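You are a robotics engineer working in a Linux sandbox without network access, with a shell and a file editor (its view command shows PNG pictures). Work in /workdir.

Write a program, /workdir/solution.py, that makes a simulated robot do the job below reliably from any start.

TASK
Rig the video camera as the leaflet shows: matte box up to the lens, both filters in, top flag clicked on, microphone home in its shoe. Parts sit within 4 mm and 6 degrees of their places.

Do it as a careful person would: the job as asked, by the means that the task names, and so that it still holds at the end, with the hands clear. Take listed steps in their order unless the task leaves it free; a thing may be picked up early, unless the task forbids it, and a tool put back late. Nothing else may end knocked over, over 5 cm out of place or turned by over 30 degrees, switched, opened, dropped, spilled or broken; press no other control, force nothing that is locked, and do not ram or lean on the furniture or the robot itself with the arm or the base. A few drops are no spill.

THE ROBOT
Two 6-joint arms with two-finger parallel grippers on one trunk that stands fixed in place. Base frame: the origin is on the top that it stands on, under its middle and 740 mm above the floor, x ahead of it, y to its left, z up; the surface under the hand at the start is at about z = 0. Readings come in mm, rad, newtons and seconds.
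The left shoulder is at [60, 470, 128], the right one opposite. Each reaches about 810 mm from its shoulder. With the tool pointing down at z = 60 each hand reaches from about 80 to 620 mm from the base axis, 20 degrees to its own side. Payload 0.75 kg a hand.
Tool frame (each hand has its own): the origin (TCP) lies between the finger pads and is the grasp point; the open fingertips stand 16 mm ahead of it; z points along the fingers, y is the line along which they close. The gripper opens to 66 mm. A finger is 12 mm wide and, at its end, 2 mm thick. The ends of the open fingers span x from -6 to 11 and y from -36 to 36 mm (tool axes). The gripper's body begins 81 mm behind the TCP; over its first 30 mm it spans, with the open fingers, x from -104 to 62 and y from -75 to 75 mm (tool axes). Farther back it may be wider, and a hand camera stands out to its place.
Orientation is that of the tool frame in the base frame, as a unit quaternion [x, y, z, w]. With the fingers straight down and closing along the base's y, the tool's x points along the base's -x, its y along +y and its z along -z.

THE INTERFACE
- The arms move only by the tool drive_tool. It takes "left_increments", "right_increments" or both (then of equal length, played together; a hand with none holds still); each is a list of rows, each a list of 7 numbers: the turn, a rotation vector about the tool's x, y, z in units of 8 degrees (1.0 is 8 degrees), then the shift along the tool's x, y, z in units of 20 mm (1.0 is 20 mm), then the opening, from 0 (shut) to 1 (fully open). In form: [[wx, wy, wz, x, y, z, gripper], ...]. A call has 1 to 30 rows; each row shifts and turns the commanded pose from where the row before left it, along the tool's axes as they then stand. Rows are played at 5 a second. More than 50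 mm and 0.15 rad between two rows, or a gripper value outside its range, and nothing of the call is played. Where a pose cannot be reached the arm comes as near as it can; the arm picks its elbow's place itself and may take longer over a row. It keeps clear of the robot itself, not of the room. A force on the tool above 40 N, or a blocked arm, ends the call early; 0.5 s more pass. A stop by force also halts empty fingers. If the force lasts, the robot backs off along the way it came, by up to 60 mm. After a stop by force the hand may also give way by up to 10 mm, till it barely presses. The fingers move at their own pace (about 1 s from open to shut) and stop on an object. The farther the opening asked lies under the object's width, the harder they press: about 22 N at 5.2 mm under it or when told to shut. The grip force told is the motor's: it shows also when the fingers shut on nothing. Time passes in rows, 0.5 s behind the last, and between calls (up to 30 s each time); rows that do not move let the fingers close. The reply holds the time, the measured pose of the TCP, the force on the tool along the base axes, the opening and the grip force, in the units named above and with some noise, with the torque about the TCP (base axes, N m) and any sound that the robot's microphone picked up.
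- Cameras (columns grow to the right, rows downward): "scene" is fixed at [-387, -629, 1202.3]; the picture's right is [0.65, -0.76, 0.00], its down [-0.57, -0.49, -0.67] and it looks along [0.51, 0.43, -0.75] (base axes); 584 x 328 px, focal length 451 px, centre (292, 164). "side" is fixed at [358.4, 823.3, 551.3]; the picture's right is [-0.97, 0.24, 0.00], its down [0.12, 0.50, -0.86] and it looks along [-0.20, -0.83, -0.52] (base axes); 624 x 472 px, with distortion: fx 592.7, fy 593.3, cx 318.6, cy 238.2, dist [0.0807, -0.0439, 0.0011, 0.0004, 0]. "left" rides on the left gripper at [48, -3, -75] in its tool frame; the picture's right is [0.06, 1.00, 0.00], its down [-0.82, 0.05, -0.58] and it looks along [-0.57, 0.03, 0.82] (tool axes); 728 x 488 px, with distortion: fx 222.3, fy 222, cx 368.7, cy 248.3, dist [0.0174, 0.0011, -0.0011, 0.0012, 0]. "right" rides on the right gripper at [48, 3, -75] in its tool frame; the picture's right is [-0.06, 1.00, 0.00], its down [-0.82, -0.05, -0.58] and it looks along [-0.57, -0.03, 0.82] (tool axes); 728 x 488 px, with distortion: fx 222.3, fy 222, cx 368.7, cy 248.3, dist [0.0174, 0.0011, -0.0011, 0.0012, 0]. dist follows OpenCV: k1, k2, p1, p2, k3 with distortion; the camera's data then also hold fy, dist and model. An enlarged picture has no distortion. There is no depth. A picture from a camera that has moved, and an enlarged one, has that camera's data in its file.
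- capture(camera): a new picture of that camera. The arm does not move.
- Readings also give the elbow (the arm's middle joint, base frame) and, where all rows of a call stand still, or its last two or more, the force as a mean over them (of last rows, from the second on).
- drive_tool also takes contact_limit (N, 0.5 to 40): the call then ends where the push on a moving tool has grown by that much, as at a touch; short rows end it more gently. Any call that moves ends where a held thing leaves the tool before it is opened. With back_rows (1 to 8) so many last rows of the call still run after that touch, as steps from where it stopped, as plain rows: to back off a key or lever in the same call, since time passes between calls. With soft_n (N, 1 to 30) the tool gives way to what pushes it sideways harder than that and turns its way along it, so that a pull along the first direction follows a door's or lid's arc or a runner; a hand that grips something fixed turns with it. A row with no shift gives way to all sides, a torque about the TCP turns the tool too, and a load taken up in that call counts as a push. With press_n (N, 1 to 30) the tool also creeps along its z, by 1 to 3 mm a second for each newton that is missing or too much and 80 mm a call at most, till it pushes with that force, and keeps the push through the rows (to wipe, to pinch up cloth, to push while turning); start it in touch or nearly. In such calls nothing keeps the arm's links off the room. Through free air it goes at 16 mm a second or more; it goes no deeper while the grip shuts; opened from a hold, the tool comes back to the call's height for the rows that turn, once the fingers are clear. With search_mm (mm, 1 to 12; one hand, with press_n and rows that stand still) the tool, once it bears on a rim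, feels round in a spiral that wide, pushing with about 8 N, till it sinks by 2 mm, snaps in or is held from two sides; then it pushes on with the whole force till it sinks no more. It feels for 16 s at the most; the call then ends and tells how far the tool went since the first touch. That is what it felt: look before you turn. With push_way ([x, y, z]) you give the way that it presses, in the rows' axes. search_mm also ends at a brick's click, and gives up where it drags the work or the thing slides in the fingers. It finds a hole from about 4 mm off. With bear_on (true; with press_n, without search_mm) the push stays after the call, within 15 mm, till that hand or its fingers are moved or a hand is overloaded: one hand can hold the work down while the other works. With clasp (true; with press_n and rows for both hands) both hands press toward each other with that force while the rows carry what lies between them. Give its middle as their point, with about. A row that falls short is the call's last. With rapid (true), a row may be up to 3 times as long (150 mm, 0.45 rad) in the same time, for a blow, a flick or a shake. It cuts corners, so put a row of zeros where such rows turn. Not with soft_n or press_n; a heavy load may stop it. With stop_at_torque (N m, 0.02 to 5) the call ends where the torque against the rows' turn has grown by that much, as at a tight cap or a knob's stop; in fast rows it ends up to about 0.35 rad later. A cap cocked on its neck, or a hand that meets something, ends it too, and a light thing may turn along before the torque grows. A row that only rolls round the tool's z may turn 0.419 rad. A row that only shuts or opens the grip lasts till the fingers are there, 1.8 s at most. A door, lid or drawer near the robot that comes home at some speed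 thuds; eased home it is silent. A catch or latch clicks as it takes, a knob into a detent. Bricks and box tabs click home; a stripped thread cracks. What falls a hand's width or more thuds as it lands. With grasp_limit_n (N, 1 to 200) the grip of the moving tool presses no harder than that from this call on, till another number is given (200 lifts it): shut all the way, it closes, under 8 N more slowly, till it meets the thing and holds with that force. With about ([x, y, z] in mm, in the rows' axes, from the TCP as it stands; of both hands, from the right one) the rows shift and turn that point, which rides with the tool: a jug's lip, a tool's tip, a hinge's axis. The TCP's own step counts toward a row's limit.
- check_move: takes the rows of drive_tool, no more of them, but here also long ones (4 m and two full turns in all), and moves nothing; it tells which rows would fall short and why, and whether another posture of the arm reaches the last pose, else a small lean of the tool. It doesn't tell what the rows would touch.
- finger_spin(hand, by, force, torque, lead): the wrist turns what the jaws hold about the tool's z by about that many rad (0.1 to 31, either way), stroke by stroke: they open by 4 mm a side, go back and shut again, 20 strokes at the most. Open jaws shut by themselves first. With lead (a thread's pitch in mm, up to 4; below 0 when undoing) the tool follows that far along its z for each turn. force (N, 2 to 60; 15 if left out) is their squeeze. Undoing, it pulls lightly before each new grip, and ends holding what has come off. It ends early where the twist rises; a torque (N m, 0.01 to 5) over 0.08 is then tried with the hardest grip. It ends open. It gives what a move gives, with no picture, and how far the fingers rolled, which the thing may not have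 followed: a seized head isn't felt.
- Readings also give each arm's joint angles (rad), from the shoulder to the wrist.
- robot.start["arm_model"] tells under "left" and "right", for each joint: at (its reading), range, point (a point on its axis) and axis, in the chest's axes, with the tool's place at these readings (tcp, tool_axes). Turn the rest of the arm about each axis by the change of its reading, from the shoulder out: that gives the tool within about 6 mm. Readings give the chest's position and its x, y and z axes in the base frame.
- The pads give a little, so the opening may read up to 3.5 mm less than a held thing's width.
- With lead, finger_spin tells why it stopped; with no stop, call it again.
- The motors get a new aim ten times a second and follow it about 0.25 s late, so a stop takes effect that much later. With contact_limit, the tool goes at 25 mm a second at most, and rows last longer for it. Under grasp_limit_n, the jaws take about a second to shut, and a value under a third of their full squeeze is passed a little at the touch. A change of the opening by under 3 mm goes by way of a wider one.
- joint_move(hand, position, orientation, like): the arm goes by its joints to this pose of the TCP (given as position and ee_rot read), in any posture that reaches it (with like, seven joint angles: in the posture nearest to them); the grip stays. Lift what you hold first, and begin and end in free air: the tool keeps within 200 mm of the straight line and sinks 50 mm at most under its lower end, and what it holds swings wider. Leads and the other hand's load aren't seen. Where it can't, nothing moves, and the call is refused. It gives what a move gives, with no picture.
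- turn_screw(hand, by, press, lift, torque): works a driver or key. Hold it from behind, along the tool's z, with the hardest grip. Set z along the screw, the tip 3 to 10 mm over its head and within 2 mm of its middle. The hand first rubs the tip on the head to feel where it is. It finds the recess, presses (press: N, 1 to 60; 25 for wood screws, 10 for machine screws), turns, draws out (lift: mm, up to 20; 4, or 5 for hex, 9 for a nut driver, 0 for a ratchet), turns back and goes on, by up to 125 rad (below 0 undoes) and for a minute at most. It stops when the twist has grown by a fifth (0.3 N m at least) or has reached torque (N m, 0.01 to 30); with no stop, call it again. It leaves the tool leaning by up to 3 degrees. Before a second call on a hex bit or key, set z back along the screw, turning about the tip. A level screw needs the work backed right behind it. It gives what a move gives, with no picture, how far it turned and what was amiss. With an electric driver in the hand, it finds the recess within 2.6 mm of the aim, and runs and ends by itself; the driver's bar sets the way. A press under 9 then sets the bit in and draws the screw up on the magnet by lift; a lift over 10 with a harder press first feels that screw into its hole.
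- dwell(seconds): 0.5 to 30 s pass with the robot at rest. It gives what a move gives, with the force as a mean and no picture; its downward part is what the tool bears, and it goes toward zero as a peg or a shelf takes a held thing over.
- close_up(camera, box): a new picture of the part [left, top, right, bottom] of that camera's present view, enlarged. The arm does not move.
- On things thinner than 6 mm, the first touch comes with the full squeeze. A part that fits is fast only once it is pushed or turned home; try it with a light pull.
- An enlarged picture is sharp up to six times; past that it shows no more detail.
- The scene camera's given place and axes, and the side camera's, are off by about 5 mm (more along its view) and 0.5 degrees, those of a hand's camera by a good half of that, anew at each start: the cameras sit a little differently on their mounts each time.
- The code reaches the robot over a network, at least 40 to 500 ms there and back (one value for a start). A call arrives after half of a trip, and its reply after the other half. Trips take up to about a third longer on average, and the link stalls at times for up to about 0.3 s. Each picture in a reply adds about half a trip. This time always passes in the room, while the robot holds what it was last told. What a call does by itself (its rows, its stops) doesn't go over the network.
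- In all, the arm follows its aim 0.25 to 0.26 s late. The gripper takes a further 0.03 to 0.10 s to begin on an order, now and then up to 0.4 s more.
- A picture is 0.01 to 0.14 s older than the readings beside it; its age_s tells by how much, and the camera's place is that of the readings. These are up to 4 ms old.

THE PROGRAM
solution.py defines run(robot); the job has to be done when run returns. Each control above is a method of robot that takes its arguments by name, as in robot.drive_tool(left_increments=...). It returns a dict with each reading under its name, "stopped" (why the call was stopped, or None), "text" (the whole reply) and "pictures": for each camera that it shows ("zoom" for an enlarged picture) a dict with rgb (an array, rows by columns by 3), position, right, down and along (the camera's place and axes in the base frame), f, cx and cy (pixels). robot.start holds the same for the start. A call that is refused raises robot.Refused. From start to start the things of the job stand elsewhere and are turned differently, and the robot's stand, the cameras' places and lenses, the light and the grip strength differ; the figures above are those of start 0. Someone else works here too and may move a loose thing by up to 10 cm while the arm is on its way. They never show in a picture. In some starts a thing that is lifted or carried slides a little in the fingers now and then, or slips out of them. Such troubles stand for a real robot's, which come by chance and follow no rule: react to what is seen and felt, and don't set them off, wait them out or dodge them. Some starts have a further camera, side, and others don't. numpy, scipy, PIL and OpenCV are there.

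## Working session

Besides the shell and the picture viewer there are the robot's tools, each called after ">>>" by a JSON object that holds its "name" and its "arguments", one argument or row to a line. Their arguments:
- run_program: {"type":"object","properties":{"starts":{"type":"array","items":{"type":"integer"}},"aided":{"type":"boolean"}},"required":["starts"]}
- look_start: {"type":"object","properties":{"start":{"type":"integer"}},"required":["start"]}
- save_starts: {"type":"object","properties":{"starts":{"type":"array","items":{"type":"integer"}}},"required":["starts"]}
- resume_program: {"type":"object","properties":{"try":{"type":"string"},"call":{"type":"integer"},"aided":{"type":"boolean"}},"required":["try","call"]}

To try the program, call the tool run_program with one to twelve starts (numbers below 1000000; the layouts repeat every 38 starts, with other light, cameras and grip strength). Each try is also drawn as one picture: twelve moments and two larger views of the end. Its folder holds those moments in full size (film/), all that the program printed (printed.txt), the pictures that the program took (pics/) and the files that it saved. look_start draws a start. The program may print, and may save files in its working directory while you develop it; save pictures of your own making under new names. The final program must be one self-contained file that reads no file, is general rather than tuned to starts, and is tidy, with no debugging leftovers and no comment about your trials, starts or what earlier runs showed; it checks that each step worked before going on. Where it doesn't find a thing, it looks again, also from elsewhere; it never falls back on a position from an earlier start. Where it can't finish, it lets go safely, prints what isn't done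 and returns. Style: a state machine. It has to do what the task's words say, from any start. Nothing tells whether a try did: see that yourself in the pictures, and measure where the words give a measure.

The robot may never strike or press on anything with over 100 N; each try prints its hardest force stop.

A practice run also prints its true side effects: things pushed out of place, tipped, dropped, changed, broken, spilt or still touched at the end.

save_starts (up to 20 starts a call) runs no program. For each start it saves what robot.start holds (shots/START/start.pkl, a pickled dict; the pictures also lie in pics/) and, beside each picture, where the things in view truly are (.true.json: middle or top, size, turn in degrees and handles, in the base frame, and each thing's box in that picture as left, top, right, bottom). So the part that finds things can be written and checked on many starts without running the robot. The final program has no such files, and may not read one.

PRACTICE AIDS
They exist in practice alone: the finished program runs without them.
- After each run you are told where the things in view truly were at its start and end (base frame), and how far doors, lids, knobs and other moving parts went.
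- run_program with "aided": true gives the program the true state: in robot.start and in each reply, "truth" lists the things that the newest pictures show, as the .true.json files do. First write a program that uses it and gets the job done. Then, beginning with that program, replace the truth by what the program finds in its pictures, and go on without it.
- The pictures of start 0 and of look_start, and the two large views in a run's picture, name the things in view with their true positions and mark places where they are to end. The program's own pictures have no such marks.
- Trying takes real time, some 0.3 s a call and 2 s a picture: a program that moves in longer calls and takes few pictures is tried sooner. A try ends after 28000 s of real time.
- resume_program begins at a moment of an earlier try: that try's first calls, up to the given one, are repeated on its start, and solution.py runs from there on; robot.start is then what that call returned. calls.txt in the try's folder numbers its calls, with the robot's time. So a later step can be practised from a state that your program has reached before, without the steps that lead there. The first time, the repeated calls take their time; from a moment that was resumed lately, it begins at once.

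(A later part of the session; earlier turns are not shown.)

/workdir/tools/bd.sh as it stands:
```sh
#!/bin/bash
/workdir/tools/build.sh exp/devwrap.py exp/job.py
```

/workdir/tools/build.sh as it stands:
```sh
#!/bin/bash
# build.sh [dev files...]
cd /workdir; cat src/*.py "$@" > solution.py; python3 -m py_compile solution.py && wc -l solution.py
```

```bash
cd /workdir; cat src/j_hands.py src/k_find.py
```

```text
# ------------------------------------------------------------------- parts

PAD = np.array([3.5, 0, 12])
LIFT, STANDOFF = 40, 60

# The tool's pose on a part, the width between the pads, the opening to come with, and whether it serves for fitting.
Grip = collections.namedtuple('Grip', 'pose width opening fits')


def grips(point, closing, width, opening, fits=True, step=4):
    """Grips with the pads at `point`, leaning every way about the line along which they close."""
    frames = [rot(lean * DEG * closing) @ np.c_[np.cross(Z, side * closing), side * closing, -Z]
              for lean in range(-180, 180, step) for side in (1, -1)]
    return [Grip(pose(R, point - R @ PAD), width, opening, fits) for R in frames]


def backed(T, mm):
    """A tool pose drawn back and up by so much."""
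    return shift(*(mm * unit(Z - T[:3, 2]))) @ T


class Part:
    """How a part is held, which of its directions may be up when it is set down, and how it goes into its place.

    It slides along its axis `way` for `slide` mm, with the middle or a corner of its nose, `lead`, going first.
    It is canted by the rotation vector `cant` till, `bite` mm in, the whole nose has entered.
    """

    def __init__(self, holds, ups, way, slide, nose, bite, lead=0 * X, cant=0 * X):
        self.grips, self.ups = holds, ups
        self.way, self.slide, self.bite, self.cant = way, slide, bite, cant
        self.nose, self.lead = np.array(nose, float), nose + lead
        self.across = np.eye(3)[way == 0]


BOX_GRIPS = grips((0, 0, 134.5), X, 55.8, 66) + [
    grip for side in (-1, 1) for x, y, width in ((19, 44.5, 3), (-20, 35.5, 21))
    for grip in grips((x, y * side, 100), Y, width, width + 18, False, 10)]
MIC_GRIPS = [grip._replace(pose=shift(z=30) @ turn(roll * DEG * X) @ grip.pose)
             for roll in range(-105, 106, 15) for grip in grips((-10, 0, -5), Y, 23.1, 42, step=6)]
PARTS = {'box': Part(BOX_GRIPS, [Z, Y, -Y], -X, 65.95, (-27.95, 0, 15.85), 6),
         'red': Part(grips((0, -21, 96.5), Y, 26, 42), [Z], -Z, 81, (0, 0, 0), 7, -37 * Y, 3 * DEG * X),
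         'blue': Part(grips((0, 21, 96.5), Y, 26, 42), [Z], -Z, 81, (0, 0, 0), 7, 37 * Y, -3 * DEG * X),
         'flag': Part(grips((-26.5, 0, 7.5), Y, 41.8, 58), [Z, X], -Z, 8.15, (-26.5, 0, 0), 3),
         'mic': Part(MIC_GRIPS, [Z], X, 30, (17.9, 0, 1.7), 5)}


class Hands:
    """Motions of the two hands, guided by the estimate."""

    def __init__(self, world, vision):
        self.world, self.vision, self.arms = world, vision, world.arms
        self.failed_grips = []

    def goto(self, hand, q):
        stations = Room(self.world, hand).route(q)
        if stations is None:
            raise Setback(f'no free way for the {hand} arm')
        self.arms[hand].travel(stations)

    def lookout(self, hand, bearing=20, radius=200):
        """A high posture that looks down on the table, turned inward by the bearing; by default that of rest."""
        arm = self.arms[hand]
        inward = -bearing * DEG * np.sign(arm.shoulder[1])
        return arm.inverse(shift(*arm.shoulder) @ turn(inward * Z) @ pose(rot(np.pi * Y), (radius, 0, 130 + 0.2 * radius)))

    def park(self, hand):
        if abs(self.arms[hand].q - self.lookout(hand)).max() > 0.05:
            self.goto(hand, self.lookout(hand))

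    def stations(self, hand, poses):
        found, A = [], self.world.where(hand)
        for B in poses:
            step = offset(inv(A) @ B)
            n = int(max(norm(step[:3]) / 10, norm(step[3:]) / 0.08)) + 1
            found += [self.world.joints_for(hand, A @ nudge(step * k / n)) for k in range(1, n + 1)]
            A = B
        return np.clip(found, self.arms[hand].low - 0.1, self.arms[hand].high + 0.1)

    def glide(self, hand, *poses, **manner):
        """Moves the hand along straight lines through the poses."""
        return self.arms[hand].creep(self.stations(hand, poses), **manner)

    def trim(self, hand, goal, frame, tolerance):
        """Nudges the fewest joints till a frame that rides with the hand is within the tolerances of its goal."""
        arm = self.arms[hand]
        for _ in range(5):
            T, axes, points = self.world.hand_frames(hand, arm.q)
            miss = offset(inv(T @ frame) @ goal @ frame) / tolerance
            if abs(miss).max() < 1:
                return
            J = adjoint(inv(T @ frame)) @ np.r_[np.cross(points, axes).T, axes.T] / tolerance[:, None]
            steps = [np.linalg.solve((J * used).T @ (J * used) + np.eye(6) / 0.03 ** 2, (J * used).T @ miss)
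                     for used in corners(*[(0, 1)] * 6)[1:]]
            best = min(steps, key=lambda step: norm(miss - J @ step) ** 2 + 0.5 * np.count_nonzero(step))
            arm.creep([arm.q + best])

    def home(self, name, out=0.0):
        """A part's place on the rig, or so far short of it."""
        host, place = PLACES[name]
        return self.world.where(host) @ place @ shift(*(-out * PARTS[name].way))

    def miss(self, name):
        """How far a part's middle is from its place, in the axes of that place: a shift and a turn."""
        middle = shift(*SHAPES[name].middle)
        return offset(inv(self.home(name) @ middle) @ self.world.where(name) @ middle)

    def lead(self, name):
        """Where a part's leading point is, counted from its place."""
        return apply(inv(self.home(name)) @ self.world.where(name), PARTS[name].lead) - PARTS[name].lead

    def depth(self, name):
        """How far a part has gone in."""
        return PARTS[name].slide + self.lead(name) @ PARTS[name].way

    def engaged(self, name):
        part, depth = PARTS[name], self.depth(name)
        return (1.5 < depth < part.slide + 5 and norm(part.across @ self.lead(name)) < 3.5 + 0.05 * depth
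                and norm(self.miss(name)[3:]) < 0.3)

    def confine(self, name):
        """Takes in that a part which has entered its opening can only slide along it."""
        part, (host, place), depth = PARTS[name], PLACES[name], max(self.depth(name), 3)
        root = adjoint(shift(*part.nose - depth / 2 * part.way)) * spread6(0.7 + 50 * abs(part.way), 50 / depth)
        T = place @ shift(*(depth - part.slide) * part.way)
        self.world.correct(name, host, T, np.linalg.inv(root @ root.T))

    def best_grip(self, name, options, there, before):
        """Of these hands and grips, that with most room and least stretch for taking a part by `before` to `there`."""
        world, here, rough, rated = self.world, self.world.where(name), [], []
        for hand, grip in options:
            arm, poses = self.arms[hand], [T @ grip.pose for T in (here, there, shift(z=LIFT) @ here, before)]
            leans = np.arccos(np.clip([-T[2, 2] for T in poses], -1, 1))
            if leans.max() < 93 * DEG:
                qs = np.array([world.joints_for(hand, T) for T in poses])
                leeway, bends = min(arm.leeway(q) for q in qs), np.minimum(qs[:, 2] - arm.crook, 1.1)
                failures = sum(user == hand and abs(q - qs[0]).max() < 0.2 for user, q in self.failed_grips)
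                ease = min(leeway, 0.25) + bends @ [0.2, 0, 0, 0.5] - 0.2 * leans.mean() - 0.3 * failures
                if leeway > 0:
                    rough.append((ease, hand, grip, qs))
        rough.sort(key=lambda entry: entry[0])
        while rough or rated:
            if rough and (not rated or rough[-1][0] > rated[-1][0]):
                ease, hand, grip, qs = rough.pop()
                coming, leaving = (Room(world, hand, gap, alone=True) for gap in (grip.opening, grip.width + 6))
                standoff = world.joints_for(hand, backed(here @ grip.pose, STANDOFF))
                clear = min(coming.clearance(qs[0]), leaving.clearance(qs[1]), coming.clearance(standoff) - 10)
                if clear > -2.5:
                    rated.append((ease - 0.06 * max(7 - clear, 0), hand, grip, qs))
                    rated.sort(key=lambda entry: entry[0])
            else:
                _, hand, grip, qs = rated.pop()
                if world.root(name) == hand or self.arms[hand].allows(qs[0] + [0, 0, 0.02, 0, 0, 0]):
                    return hand, grip
        return None

    def choose_grip(self, name, options):
        """That one of these hands and grips which best serves to fit the part, or None."""
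        options = [(hand, grip) for hand, grip in options if grip.fits]
        return self.best_grip(name, options, self.home(name), self.home(name, PARTS[name].slide + 8))

    def choose_layover(self, name, options, ups):
        """A hand and grip, and a free place on the table at which to set a part down more as it has to sit."""
        world, shape, here, home = self.world, SHAPES[name], self.world.where(name), self.home(name)
        spots, choices = corners(range(120, 481, 60), range(-480, 481, 60), [15]), []
        others = [(SHAPES[thing], world.where(thing)) for thing in world.things() if thing != name]
        for other, T in [(TRUNK, np.eye(4))] + others:
            spots = spots[other.depth(apply(inv(T), spots)) < -shape.reach - 40]
        for hand, arm in self.arms.items():
            postures = [(grip, world.joints_for(hand, here @ grip.pose)) for user, grip in options
                        if user == hand and (here @ grip.pose)[2, 2] < 0]
            usable = [(hand, grip) for grip, q in postures
                      if arm.leeway(q) > 0 and Room(world, hand, grip.opening, alone=True).clearance(q) > -2.5]
            handy = norm(spots - arm.shoulder - 340 * unit(home[:3, 3] - arm.shoulder + 200 * X))
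            for k, up, yaw in itertools.product(np.argsort(handy)[:6], ups, range(0, 360, 20)):
                T = shift(*spots[k, :2]) @ turn(yaw * DEG * Z) @ shape.resting(up)
                awry = 3 * np.arccos(up[2]) + norm(rotvec(inv(home) @ T))
                choices.append((awry + 0.003 * handy[k], T, usable[::1 + len(usable) // 40]))
        for _, T, usable in sorted(choices, key=lambda choice: choice[0]):
            chosen = self.best_grip(name, usable, T, shift(z=LIFT) @ T)
            if chosen:
                return chosen, T
        raise Setback(f'there is no way to grip the {TITLES[name]} and set it down better')

    def watch(self, hand, names, spot, axes, reserved=()):
        """Brings a free hand to where its camera best shows how two things meet at a spot, along the given axes.

        What the other hand's camera sees is taken into account, and its reserved postures are kept free.
        """
        world, other = self.world, OTHER[hand]
        scene = [(SHAPES[name], world.where(name), world.blockers(name, other, hand)) for name in names]

        def knowledge(C):
            ray = spot - C[:3, 3]
            focal = 5 * norm(ray)
            lens = Lens(focal, centre=300 - Lens(focal, centre=(0, 0)).project(apply(inv(C), spot)))
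            covariance = np.outer(ray, ray) * 0.005 ** 2
            for shape, B, blockers in scene:
                sight = Sight(lens, shape, inv(C) @ B, seen_from(C, blockers), most=150, spacing=14)
                J = sight.across @ adjoint(inv(B) @ shift(*spot)) / sight.scale[:, None] / (0.4 + 0.002 * norm(ray))
                information = J.T @ (J * sight.weight[:, None]) + np.diag(spread6(2, 0.4) ** -2)
                covariance += np.linalg.inv(information)[:3, :3] + np.eye(3) / (1 + len(sight))
            return np.linalg.inv(covariance)

        known = 0.3 * knowledge(world.where(eye_of(other)))
        room = Room(world, hand, reserved=reserved)
        for distances in ((140, 190, 250), (330, 420, 520)):
            views = [(np.trace(axes @ np.linalg.inv(known + knowledge(C)) @ axes.T), q)
                     for q, C in room.viewpoints(spot, distances)]
            for _, q in sorted(views, key=lambda view: view[0]):
                stations = room.route(q, thorough=False) if room.clearance(q) > 20 else None
                if stations is not None:
                    self.arms[hand].travel(stations)
                    return True
        return False


# ----------------------------------------------------------------- finding

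class Finder:
    """Finds things whose places are not known."""

    LOOKOUTS = ((20, 200), (65, 200), (-20, 200), (45, 360), (0, 340), (80, 320))

    def __init__(self, hands):
        self.hands, self.world, self.vision = hands, hands.world, hands.vision
        self.fallen = {}

    def lose(self, name):
        """The thing, with all that it stands in or bears, is elsewhere on the table."""
        self.world.lost.add(self.world.root(name))

    def drop(self, name, last):
        """The part has come loose at that pose, and may lie any way up."""
        self.world.put(name, last, spread6(80, 20))
        self.fallen[name] = last
        self.lose(name)

    def rests(self, name):
        """The likely ways for a thing to lie, and at what heights."""
        if name not in self.fallen:
            return [self.world.where(name, self.world.root(name))]
        shape, last = SHAPES[name], self.fallen[name]
        height = max(apply(last, shape.points)[:, 2].min(), 1)
        return ([shift(z=-fall) @ last for fall in np.arange(height, -15, -25)]
                + [shift(z=level) @ shape.resting(up) for up in (Z, X, -X, Y, -Y, -Z) for level in (0, 160) if level < height + 40])

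    def suppose(self, name, T):
        """Puts a thing, with all that it stands in or bears, at T, and leaves open what the table does not fix."""
        world, root = self.world, self.world.root(name)
        B = T @ world.where(root, name)
        world.put(root, B, np.zeros(6))
        spread = spread6((80, 80, 40), 20) if root in self.fallen else spread6((80, 80, 0.4), (0.05, 0.05, 20))
        world.loosen(root, spread, pose(B[:3, :3].T, SHAPES[root].middle))
        world.lost.discard(root)

    def trials(self, search, camera, name, poses):
        """Fits of the thing near the first few of the poses that differ."""
        shape, fits, fallen = SHAPES[name], [], name in self.fallen
        marks = np.array([apply(T, corners(*zip(shape.low, shape.high))).ravel() for T in poses])
        for k in distinct(marks, 1.2 * shape.reach, 10 if fallen else 5):
            self.suppose(name, poses[k])
            ray = apply(inv(poses[k]), search.camera[:3, 3]) - shape.middle
            within = np.c_[np.diag(spread6(3 + 0.05 * shape.reach, 7 if fallen else 5)), np.r_[0.06 * ray, 0, 0, 0]]
            fits.append(self.world.fit(search.picture, eye_of(camera), name, within=within))
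            self.lose(name)
        return fits

    def lodged(self, camera, name):
        """Whether a part that came loose at its opening, or over its slot in the stand, is in that."""
        world, part = self.world, PARTS[name]
        for host, place in [PLACES[name]] + ([('stand', IN_STAND[name])] if name in IN_STAND else []):
            T = world.where(host) @ place
            away = (inv(T) @ self.fallen[name])[:3, 3]
            if host not in world.things() or norm(part.across @ away) > 25 or norm(away) > part.slide + 60:
                continue
            world.unsettle(host, 2, 1)
            picture = self.vision.shoot(camera, apply(T, SHAPES[name].middle) + 100 * directions(30))
            poses = [place @ shift(*-out * part.way) for out in np.arange(0, part.slide - part.bite, 12)]
            spread = spread6(0.6 + 4 * abs(part.way), 1.5)
            if picture and self.vision.match(picture, camera, host):
                if self.vision.decide(name, host, poses, spread, place, {camera: picture}):
                    world.lost.discard(name)
        return name in world.things()

    def examine(self, camera, name, middle, table):
        """Enlarges a place and takes the thing to be there if one pose of it clearly fits."""
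        shape, fallen = SHAPES[name], name in self.fallen
        picture = self.vision.shoot(camera, middle + (shape.reach + 35) * directions(30))
        if picture is None:
            return False
        search = Search(self.world, picture, eye_of(camera), name, table)

        def best_of(starts):
            fits = self.trials(search, camera, name, search.sweep(starts, 0.3 if fallen else 0.45))
            say('EXAM', camera, name, middle.round(), len(starts), *['%.2f,%.2f,%.2f:%s' % (f.quality, search.stain(f.T, unseen=0.6)[0], f.share, judge(name, search.camera @ f.T)) for f in sorted(fits, key=lambda f: -f.quality)[:4]])  # DEV
            return [fit for fit in fits if fit.quality > (0.62 if name in ('rig', 'box') else 0.7)
                    and search.stain(fit.T, unseen=0.6)[0] > 0.55 and fit.share > 0.55
                    and apply(search.camera @ fit.T, shape.points)[:, 2].min() > -30]

        good = best_of(search.in_line(self.rests(name), middle))
        if fallen and not any(fit.quality > 0.78 for fit in good):
            good += best_of([search.centred(upright(up), middle) for up in directions(120)])
        if good:
            best = max(good, key=lambda fit: fit.merit + 0.2 * search.stain(fit.T)[0])
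            self.suppose(name, search.camera @ best.guess)
            self.world.absorb(best, eye_of(camera), name)
        return bool(good)

    def spot(self, camera, names):
        """Looks for those of the things that are lost, with one camera as it stands."""
        picture = None
        for name in names:
            if name in self.world.things() or (name in self.fallen and self.lodged(camera, name)):
                continue
            picture = picture or self.vision.shoot(camera)
            search, middle = Search(self.world, picture, eye_of(camera), name), SHAPES[name].middle
            last = [apply(self.fallen[name], middle) - 20 * Z] if name in self.fallen else []
            starts = search.all_over(self.rests(name), *[point[:2, None] + (-200, 200) for point in last])
            middles = np.array([apply(T, middle) for T in search.sweep(starts)])
            for point in [middles[k] for k in distinct(middles, 70, 2)] + last:
                if self.examine(camera, name, point, search.table):
                    break

    def find(self, names, hands=tuple(OTHER)):
        """Looks for lost things with the fixed cameras, then with these hands' cameras from one place after another."""
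        for camera in self.vision.fixed:
            self.spot(camera, names)
        for lookout, hand in itertools.product(self.LOOKOUTS, hands):
            if set(names) <= set(self.world.things()):
                break
            room, q = Room(self.world, hand), self.hands.lookout(hand, *lookout)
            stations = room.route(q) if room.clearance(q) > 20 else None
            if stations is not None:
                self.world.arms[hand].travel(stations)
                self.spot(hand, names)
        return set(names) <= set(self.world.things())
```

```bash
cd /workdir; cat src/l_fit.py exp/devwrap.py exp/job.py exp/slips.py; cat tools/lg.sh tools/ov.py tools/rec.py tools/dev.py tools/ed.py
```

```text
# ----------------------------------------------------------------- fitting

class Fitting:
    """One part in one hand, on its way into its place."""

    def __init__(self, hands, name, hand, grip):
        self.hands, self.world, self.vision = hands, hands.world, hands.vision
        self.name, self.hand, self.grip = name, hand, grip
        self.part, self.host, self.arm = PARTS[name], PLACES[name][0], hands.arms[hand]
        self.balks, self.stuck, self.aside, self.lag = 0, False, np.zeros(2), np.zeros(6)
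        self.hold_at_entry = None

    def pick_up(self, back=0):
        """The hand's pose for taking the part where it lies, or so far back from that."""
        return backed(self.world.where(self.name) @ self.grip.pose, back)

    def held(self):
        return self.arm.opening == 0 and max(self.grip.width - 5, 0.7) < self.arm.gap < self.grip.width + 4

    def depth(self):
        return self.hands.depth(self.name)

    def entered(self):
        """Whether the whole nose has been seen to go in."""
        return self.hold_at_entry is not None

    def engaged(self):
        return self.entered() or self.hands.engaged(self.name)

    def nearly_home(self):
        return self.entered() and self.depth() > self.part.slide - 5

    def hold(self):
        """The hand's pose on the part. Once that has entered it swivels between the pads, and the hand need not follow."""
        T = self.world.where(self.hand, self.name)
        swivel = rotvec(inv(self.hold_at_entry) @ T)[1] if self.entered() else 0.0
        return T @ shift(*PAD) @ turn((np.clip(swivel, -2 * DEG, 2 * DEG) - swivel) * Y) @ shift(*-PAD)

    def box_gap(self):
        """How far the box that takes this part stands from the lens."""
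        return self.hands.miss('box')[0] if self.host == 'box' else 0.0

    def goal(self, depth, aside=(0, 0)):
        """The hand's pose for the part to be so far in. A part that is in the box draws the box toward the lens."""
        part, place = self.part, self.hands.home(self.name)
        if self.host == 'box' and self.engaged():
            draw = np.clip(self.box_gap() + 0.7, 0, 0.5 + 4 * self.depth() / part.slide)
            place = place @ shift(-draw)
            if self.entered():
                place = self.hands.home('box', max(self.box_gap() - draw, -0.7)) @ PLACES[self.name][1]
        cant = part.cant * np.clip(2 - depth / (part.bite + 3), 0, 1)
        lead = part.lead + (depth - part.slide) * part.way + aside @ part.across
        return place @ shift(*lead) @ turn(cant) @ shift(*-part.lead) @ self.hold()

    def move(self, *poses, pace=2.0, force=np.zeros(3)):
        """Glides through the poses and pushes with the force, given in the part's axes, at its leading point."""
        push = self.hands.home(self.name)[:3, :3] @ force, apply(self.world.where(self.name, self.hand), self.part.lead)
        stopped = self.arm.creep(self.hands.stations(self.hand, poses) + self.lag, pace, False, push)
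        if stopped or not self.held():
            raise Setback(stopped or f'the {TITLES[self.name]} is no longer in the hand')

    def insist(self, goal, pace):
        """Moves to the goal, and from then on aims the joints further by some of what they fell short."""
        def limited(turns, mm):
            return turns / max(1, norm(turns * Arm.LEVER) / mm)

        self.move(goal, pace=pace)
        short = self.world.joints_for(self.hand, goal) - self.arm.q
        self.lag = limited(0.9 * self.lag + 0.6 * limited(short, 4), 7 if self.entered() else 3)

    def look(self, camera):
        """Looks at the nose and its opening, or at the whole part once the nose is in; tells what was seen."""
        shape, own = SHAPES[self.name], camera == self.hand
        if self.depth() > self.part.bite or (own and self.name == 'box'):
            spans = np.c_[shape.low - 20, shape.high + 20]
        else:
            spans = self.part.nose[:, None] + np.outer([28, shape.high[1] + 24, 28], [-1, 1])
        names = [self.name, self.host][::1 if own else -1] + ['rig'] * (self.host == 'box')
        return self.vision.look(camera, names, apply(self.world.where(self.name), corners(*spans)))

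    def gauge(self):
        """Measures how the part sits in the hand, where it may have slid and swivelled; tells if that worked."""
        world, cameras, pads = self.world, (self.hand, *self.vision.fixed, OTHER[self.hand]), shift(*PAD)
        world.loosen(self.name, spread6(1.5, 3), world.where(self.hand, self.name) @ pads)
        if not self.held() or self.vision.look(self.hand, [self.name]):
            return self.held()
        reach = norm(apply(world.where(self.name, self.hand), SHAPES[self.name].points) - PAD).max()
        around = apply(world.where(self.hand), PAD + reach * directions(30))
        poses = [pads @ turn(swivel * DEG * Y) @ inv(self.grip.pose @ pads) for swivel in range(-105, 106, 15)]
        return self.vision.decide(self.name, self.hand, poses, spread6((5, 1, 5), (4, 6, 4)), pads,
                                  {camera: self.vision.shoot(camera, around) for camera in cameras})

    def slipped(self):
        """Whether the part sits quite otherwise in the hand than it was taken."""
        change = offset(inv(self.grip.pose) @ self.hold())
        return norm(change[:3]) > 8 or norm(change[3:]) > 10 * DEG

    def as_held(self):
        return self.hand, self.grip._replace(pose=self.hold())

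    def inspect(self):
        """Measures the part against what takes it, allowing that all of them have given a little."""
        world, seen = self.world, []
        world.loosen(self.name, spread6(0.3, (0.5, 1.2, 0.5)), self.grip.pose @ shift(*PAD))
        world.unsettle('rig', 0.2, 0.1)
        if self.host == 'box':
            world.loosen('box', spread6((1.0, 0.1, 0.1), (0.1, 0.4, 0.3)), shift(-8, 0, 16))
        for camera in (self.hand, OTHER[self.hand], *self.vision.fixed):
            seen += self.look(camera)
            if min(seen.count(self.name), seen.count(self.host)) > 1:
                break
        for name in (self.name, self.host):
            if name not in seen:
                raise Setback(f'the {TITLES[name]} is not where it should be')
        if self.depth() < 1.5:
            self.hold_at_entry = None
        elif not self.entered() and self.engaged() and self.depth() > self.part.bite:
            self.hold_at_entry = self.hold()
        for name in [self.name] * self.entered() + ['box'] * (self.host == 'box'):
            self.hands.confine(name)

    def line_up(self):
        """Holds the part just short of its opening, and square to it."""
        self.lag = np.zeros(6)
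        self.move(self.goal(-3.5, self.aside))
        self.inspect()
        if self.depth() < 0:
            lead = self.world.where(self.name, self.hand) @ shift(*self.part.lead)
            self.hands.trim(self.hand, self.goal(-3.5, self.aside), lead, spread6(0.4 + 1.5 * abs(self.part.way), 0.6))

    def probe(self, depth):
        """Goes on to that depth and pushes lightly while circling."""
        self.insist(self.goal(depth, self.aside), 1.2)
        swing, force = min(0.7 + 0.3 * self.balks, 1.8), min(1.5 + 0.25 * self.balks, 3.0)
        circles = [self.goal(depth, self.aside + swing * np.sin(a / 4) * np.array([np.cos(a), np.sin(a)]))
                   for a in np.linspace(0, 4 * np.pi, 11)]
        self.move(*circles, pace=0.8, force=force * self.part.way)

    def advance(self):
        """One step further in: by feel at the opening or where the part sticks, else in a longer stride."""
        before = max(self.depth(), 0)
        if self.stuck or not self.entered():
            stride = 1.5
            self.probe(before + stride)
        else:
            stride = min(before + 4, 18, self.part.slide - before)
            self.insist(self.goal(before + stride), 2)
        self.inspect()
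        self.stuck = self.depth() - before < max(1, 0.4 * stride) or not (self.engaged() or self.depth() < 1.5)
        if self.stuck and not self.nearly_home():
            self.balks += 1
            self.aside = np.array([np.cos(2.4 * self.balks), np.sin(2.4 * self.balks)]) * (self.balks > 3)
            if self.engaged():
                self.ease_back(2)
            else:
                self.line_up()

    def ease_back(self, mm):
        self.move(self.goal(self.depth() - mm - norm(self.lag * Arm.LEVER) / 3, self.aside))
        self.inspect()

    def press(self, force):
        """Pushes the part home, and eases off again."""
        self.move(self.goal(self.part.slide + 1), pace=1, force=force * self.part.way)
        self.insist(self.goal(self.part.slide), 1)
        self.inspect()

    def shortfall(self):
        """How far the part, or the box that takes it, is from its stop."""
        return max(-self.hands.miss(self.name)[:3] @ self.part.way, self.box_gap())

    def back_out(self):
        """Draws a part that has barely entered out again, step by step; tells whether it is free."""
        for _ in range(5):
            if -2 < self.depth() < 20 and not self.nearly_home():
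                self.ease_back(7)
        return self.depth() < 0



# ======== dev
import pickle, time
np.set_printoptions(suppress=True, precision=2, linewidth=200)
TRUE={'video camera':'rig','matte box':'box','red filter':'red','blue filter':'blue','top flag':'flag','orange microphone':'mic','filter stand':'stand','leaflet':'leaflet'}
def truepose(t): return pose(rot(Z*t['yaw']*DEG),[t['centre'][0],t['centre'][1],t['foot_top_z'][0]])
class Dev:
    calls=[];fits=[];lines=[];t=0;truth={}
def say(*a):
    Dev.lines.append(f'[{len(Dev.calls)} {Dev.t:.0f}s] '+' '.join(f'{x:.2f}' if isinstance(x,float) else str(x) for x in a))
def six(d):
    if np.ndim(d)==2: d=offset(d)
    return '('+' '.join(f'{x:.1f}' for x in d[:3])+' | '+' '.join(f'{x/DEG:.1f}' for x in d[3:])+')'
def _strip(r):
    return {**r,'pictures':{k:{a:b for a,b in v.items() if a!='rgb'} for k,v in r['pictures'].items()}}
class Tap:
    def __init__(s,robot): s.r=robot;s.start=robot.start;s.Refused=robot.Refused;Dev.truth.update({TRUE.get(t["name"]):t for t in robot.start.get("truth") or []})
    def __getattr__(s,n):
        def f(**k):
            r=getattr(s.r,n)(**k);Dev.calls.append((n,k,_strip(r)));Dev.t=r.get('t',Dev.t)
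            for t in r.get('truth') or []: Dev.truth[TRUE.get(t['name'])]=t
            extra=[l for l in r['text'].split('\n') if not l.startswith(('t:','left_','right_','chest','left joints','right joints'))]
            if n=='drive_tool' and (r['stopped'] or extra): say('REPLY',r['stopped'],extra)
            return r
        return f
def _key(w,sh):
    for k,v in {**SHAPES,'LIMB':LIMB,'PEDESTAL':PEDESTAL,'TRUNK':TRUNK,**{round(a.gap):w.shape(h) for h,a in w.arms.items()}}.items():
        if v is sh: return k
_trim=Hands.trim
def _trim2(self,hand,goal,frame,tol):
    a=six(inv(goal@frame)@self.world.where(hand)@frame);n=len(Dev.calls);_trim(self,hand,goal,frame,tol)
    say(' trim',a,len(Dev.calls)-n,six(inv(goal@frame)@self.world.where(hand)@frame))
Hands.trim=_trim2
_fit=World.fit
def _fit2(self,picture,eye,name,*a,**k):
    f=_fit(self,picture,eye,name,*a,**k)
    if f.count>=12 and 'within' not in k:
        s=Sight(picture,f.shape,f.T,f.blockers)
        Dev.fits.append(dict(call=getattr(picture,'call',len(Dev.calls)),eye=eye,name=name,T=f.T,guess=f.guess,q=f.quality,n=f.count,uv=np.float16(s.uv),gaps={h:a.gap for h,a in self.arms.items()},blockers=[(_key(self,b[0]),b[1],b[2]) for b in f.blockers]))
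        m=shift(*f.shape.middle)
        say('  fit',eye[:-4],name,f'q{f.quality:.2f} n{f.count} s{f.surprise:.0f}',six(inv(f.guess@m)@f.T@m),'WIDE' if a or k else '')
    return f
World.fit=_fit2
_pinit=Picture.__init__
def _pinit2(self,data): _pinit(self,data);self.call=len(Dev.calls)
Picture.__init__=_pinit2
_winit=World.__init__
def _winit2(self,arms): _winit(self,arms);Dev.world=self
World.__init__=_winit2
Dev.snaps={}
def snap():
    w=Dev.world;Dev.snaps[len(Dev.calls)]=pickle.dumps(({k:v for k,v in w.__dict__.items() if k!='arms'},{h:{k:v for k,v in a.__dict__.items() if k!='robot'} for h,a in w.arms.items()}))
def wrap(main):
    def run(robot):
        import traceback
        t=time.process_time()
        try: main(Tap(robot))
        except Exception: say(traceback.format_exc());print(traceback.format_exc()[-600:])
        snap();pickle.dump(Dev.snaps,open('snaps.pkl','wb'))
        say('cpu',time.process_time()-t)
        open('log.txt','w').write('\n'.join(Dev.lines)+'\n');pickle.dump((_strip(robot.start),Dev.calls,Dev.fits),open('log.pkl','wb'))
    return run
def judge(name,T):
    if name not in Dev.truth: return '?'
    A=truepose(Dev.truth[name]);m=SHAPES[name].middle
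    return '%.0f/%.0f'%(norm(apply(A,m)-apply(T,m)),norm(rotvec(inv(A)@T))/DEG)
def err(F):
    n=shift(*F.part.lead);return 'd%.1f '%F.depth()+six(inv(F.hands.home(F.name)@n)@F.world.where(F.name)@n)+(' box '+six(F.hands.miss('box')) if F.host=='box' else '')
_ins=Fitting.inspect
def _ins2(F):
    _ins(F);say(' err',err(F),'grip',six(inv(F.grip.pose)@F.world.where(F.hand,F.name)) if F.world.parent[F.name]==F.hand else '','b%d lag%.1f'%(F.balks,norm(F.lag*Arm.LEVER)))
Fitting.inspect=_ins2
def _state(n):
    f=getattr(Job,n)
    def g(s):
        if n!='insert': snap()
        say('STATE',n,s.name,*((s.work.hand,'gap',s.work.arm.gap,six(inv(s.work.grip.pose)@s.world.where(s.work.hand,s.work.name))) if s.holding() and n!='insert' else ()))
        try: r=f(s)
        except (Setback,s.robot.Refused) as e: say('SETBACK',e);raise
        if n=='release': Dev.out.append('%s b%d %.1f'%(s.name,s.work.balks,s.hands.miss('box')[0]))
        if n=='check_box': Dev.out[-1]+='>%.1f'%s.hands.miss('box')[0];say(' box',six(s.hands.miss('box')))
        if n=='relocate': Dev.out.append('RELOC')
        if n=='report': print(*Dev.out,sep='; ')
        return r
    g.__name__=n;setattr(Job,n,g)
Dev.out=[]
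_names=list(Job.__dict__)
for _n in _names[_names.index('survey'):]:
    if not _n.startswith('_'): _state(_n)
run=wrap(run)
_lift=Job.lift;Dev.slipped=set()
def _lift2(s):
    r=_lift(s);w=s.work
    rnd=np.random.default_rng(int(abs(s.robot.start['pictures']['scene']['position'][0]*100))+len(Dev.slipped))
    if s.name not in Dev.slipped:
        Dev.slipped.add(s.name)
        if s.name in SLIP:
            d=rnd.normal(0,SLIP[s.name],2);w.move(shift(*d,0)@s.world.where(w.hand)@turn(rnd.normal(0,0.05,3)))
            w.arm.grip(w.grip.width+9);w.arm.grip(0);say('SIMSLIP',s.name,d,w.arm.gap)
            if not w.held(): raise Setback('simulated slip '+s.name)
    return r
_lift2.__name__='lift';Job.lift=_lift2
SLIP=dict(red=4,blue=12,flag=5,mic=5)
#!/bin/bash
# lg.sh run from to [regex]
awk -v a=$2 -v b=$3 '{n=substr($1,2)+0} /^\[/ && n>=a && n<=b' /workdir/runs/$1/log.txt | grep -v "STATE insert" | grep -E "${4:-.}" | cut -c1-${5:-170}
# ov.py rundir cols scale call...
import sys,pickle,glob,numpy as np,cv2
sys.path.insert(0,'/workdir/tools')
from mont import mont
from PIL import Image
d=glob.glob('/workdir/runs/'+sys.argv[1])[0];S,calls,fits=pickle.load(open(d+'/log.pkl','rb'));ims=[];k=float(sys.argv[3])
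files=sorted((f for f in glob.glob(d+'/pics/*.png') if '/000_' not in f[len(d):]),key=lambda f:int(f.split('/')[-1].split('_')[0]));pc=[i+1 for i,c in enumerate(calls) if c[2]['pictures']]
if len(files)!=len(pc): print('count',len(files),len(pc))
F=dict(zip(pc,files))
for a in sys.argv[4:]:
    a,*crop=a.split(':');raw=a.endswith('r');c=int(a.rstrip('r'))
    f=[F[c]] if c in F else []
    if not f: print('no picture',c);continue
    im=np.uint8(255*(np.asarray(Image.open(f[0]).convert('RGB'))/255)**.6);im=cv2.resize(im,None,fx=k,fy=k,interpolation=cv2.INTER_AREA if k<1 else cv2.INTER_CUBIC)
    for x in fits:
        if x['call']==c and not raw:
            for u,v in (x['uv'].astype(float)+.5)*k-.5: 
                if k>1.6: cv2.circle(im,(int(round(u)),int(round(v))),1,(255,0,255) if im[min(int(v),im.shape[0]-1),min(int(u),im.shape[1]-1),1]>130 else (0,255,0),-1)
                else: im[min(int(round(v)),im.shape[0]-1),min(int(round(u)),im.shape[1]-1)]=(0,255,0) if x['q']>.45 else (255,0,255)
    if crop: l,t,r,b=[int(float(x)*k) for x in crop[0].split(',')];im=im[t:b,l:r].copy()
    cv2.putText(im,str(c),(20,14),0,.5,(255,255,0));ims.append(im)
mont(ims,'/workdir/view/a.png',int(sys.argv[2]),1.0,label=False)
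import sys;sys.path.insert(0,'/workdir/tools')
from dev import *
from PIL import Image
class Rec:
    def __init__(s,d):
        s.d=d=glob.glob('/workdir/runs/'+d)[0];s.S,s.calls,s.fits=pickle.load(open(d+'/log.pkl','rb'))
        files=sorted((f for f in glob.glob(d+'/pics/*.png') if '/000_' not in f[len(d):]),key=lambda f:int(f.split('/')[-1].split('_')[0]))
        s.F=dict(zip([i+1 for i,c in enumerate(s.calls) if c[2]['pictures']],files));s.L=open(d+'/log.txt').read().split('\n')
        s.states=[(int(l[1:].split()[0]),*l.split()[3:5]) for l in s.L if 'STATE' in l]
    def pic(s,c): return Picture({**list(s.calls[c-1][2]['pictures'].values())[0],'rgb':np.asarray(Image.open(s.F[c]).convert('RGB'))})
    def state(s,c): return [x[1:] for x in s.states if x[0]<c][-1]
    def at(s,c): return {f['name']:f for f in s.fits[::-1] if f['call']==c}
def blockers(f): return [({**SHAPES,'LIMB':LIMB,'PEDESTAL':PEDESTAL,'TRUNK':TRUNK}.get(k) or hand_shape(k),T,g) for k,T,g in f['blockers']]
def six(d):
    if np.ndim(d)==2: d=offset(d)
    return '('+' '.join(f'{x:.1f}' for x in d[:3])+' | '+' '.join(f'{x/DEG:.1f}' for x in d[3:])+')'
def refit(pic,f,mm=1.5,deg=1,T=None):
    sh=SHAPES[f['name']];r=adjoint(shift(*sh.middle))*spread6(mm,deg)
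    return Fit(pic,sh,f['T'] if T is None else T,r@r.T,blockers(f))
import os
os.environ['OMP_NUM_THREADS']='1';os.environ['OPENBLAS_NUM_THREADS']='1'
import glob,json,pickle,time,sys
for _f in sorted(glob.glob('/workdir/src/*.py')): exec(compile(open(_f).read(),_f,'exec'))
sys.path.insert(0,'/workdir/tools')
from mont import mont
np.set_printoptions(suppress=True,precision=2,linewidth=200)
TRUE={'video camera':'rig','matte box':'box','red filter':'red','blue filter':'blue','top flag':'flag','orange microphone':'mic','filter stand':'stand','leaflet':'leaflet'}
def truepose(t): return pose(rot(Z*t['yaw']*DEG),[t['centre'][0],t['centre'][1],t['foot_top_z'][0]])
def truth(s):
    th={}
    for f in glob.glob(f'/workdir/shots/{s%38}/pics/*.true.json'):
        for t in json.load(open(f))['things']: th[TRUE[t['name']]]=truepose(t)
    return th
def start(s): return pickle.load(open(f'/workdir/shots/{s}/start.pkl','rb'))
def campose(p):
    R=np.c_[p['right'],p['down'],p['along']];u,_,v=np.linalg.svd(R);return pose(u@v,p['position'])
def overlay(pic,shape,T,blockers=(),im=None,col=(0,255,0),gamma=.6,k=1):
    if im is None:
        im=np.uint8(255*(pic.rgb/255)**gamma)
        if k!=1: im=cv2.resize(im,None,fx=k,fy=k,interpolation=cv2.INTER_CUBIC)
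    s=Sight(pic,shape,T,blockers,spacing=4/k)
    for u,v in (s.uv+.5)*k-.5:
        im[int(round(v)),int(round(u))]=col
    return im

Arm.allows=lambda s,q: True
def load_world(d,call=None):
    S=pickle.load(open(glob.glob('/workdir/runs/'+d)[0]+'/snaps.pkl','rb'));W,A=pickle.loads(S[max(k for k in S if call is None or k<=call)])
    w=World.__new__(World);w.__dict__=W;w.arms={}
    for h in A: w.arms[h]=Arm.__new__(Arm);w.arms[h].__dict__=A[h]
    return w
def true_world(s):
    from types import SimpleNamespace as NS
    r=NS(start=start(s));w=World({h:Arm(r,h) for h in OTHER});v=Vision(r,w)
    for n,T in truth(s).items():
        if n in IN_STAND: w.put(n,IN_STAND[n],spread6(1,1),'stand')
        else: w.put(n,T,spread6(1,1));w.lost.discard(n)
    return w,v
def sub(f,*pairs):
    p='/workdir/'+f;s=open(p).read()
    for a,b in zip(pairs[::2],pairs[1::2]):
        assert s.count(a)==1,(f,s.count(a),a)
        s=s.replace(a,b)
    open(p,'w').write(s)
def cut(f,a,b,new):
    p='/workdir/'+f;s=open(p).read()
    assert s.count(a)==1,(f,s.count(a),a)
    i=s.index(a);j=s.index(b,i) if b else len(s)
    open(p,'w').write(s[:i]+new+s[j:])
```

```bash
cd /workdir; tools/bd.sh
```

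```text
2155 solution.py
```

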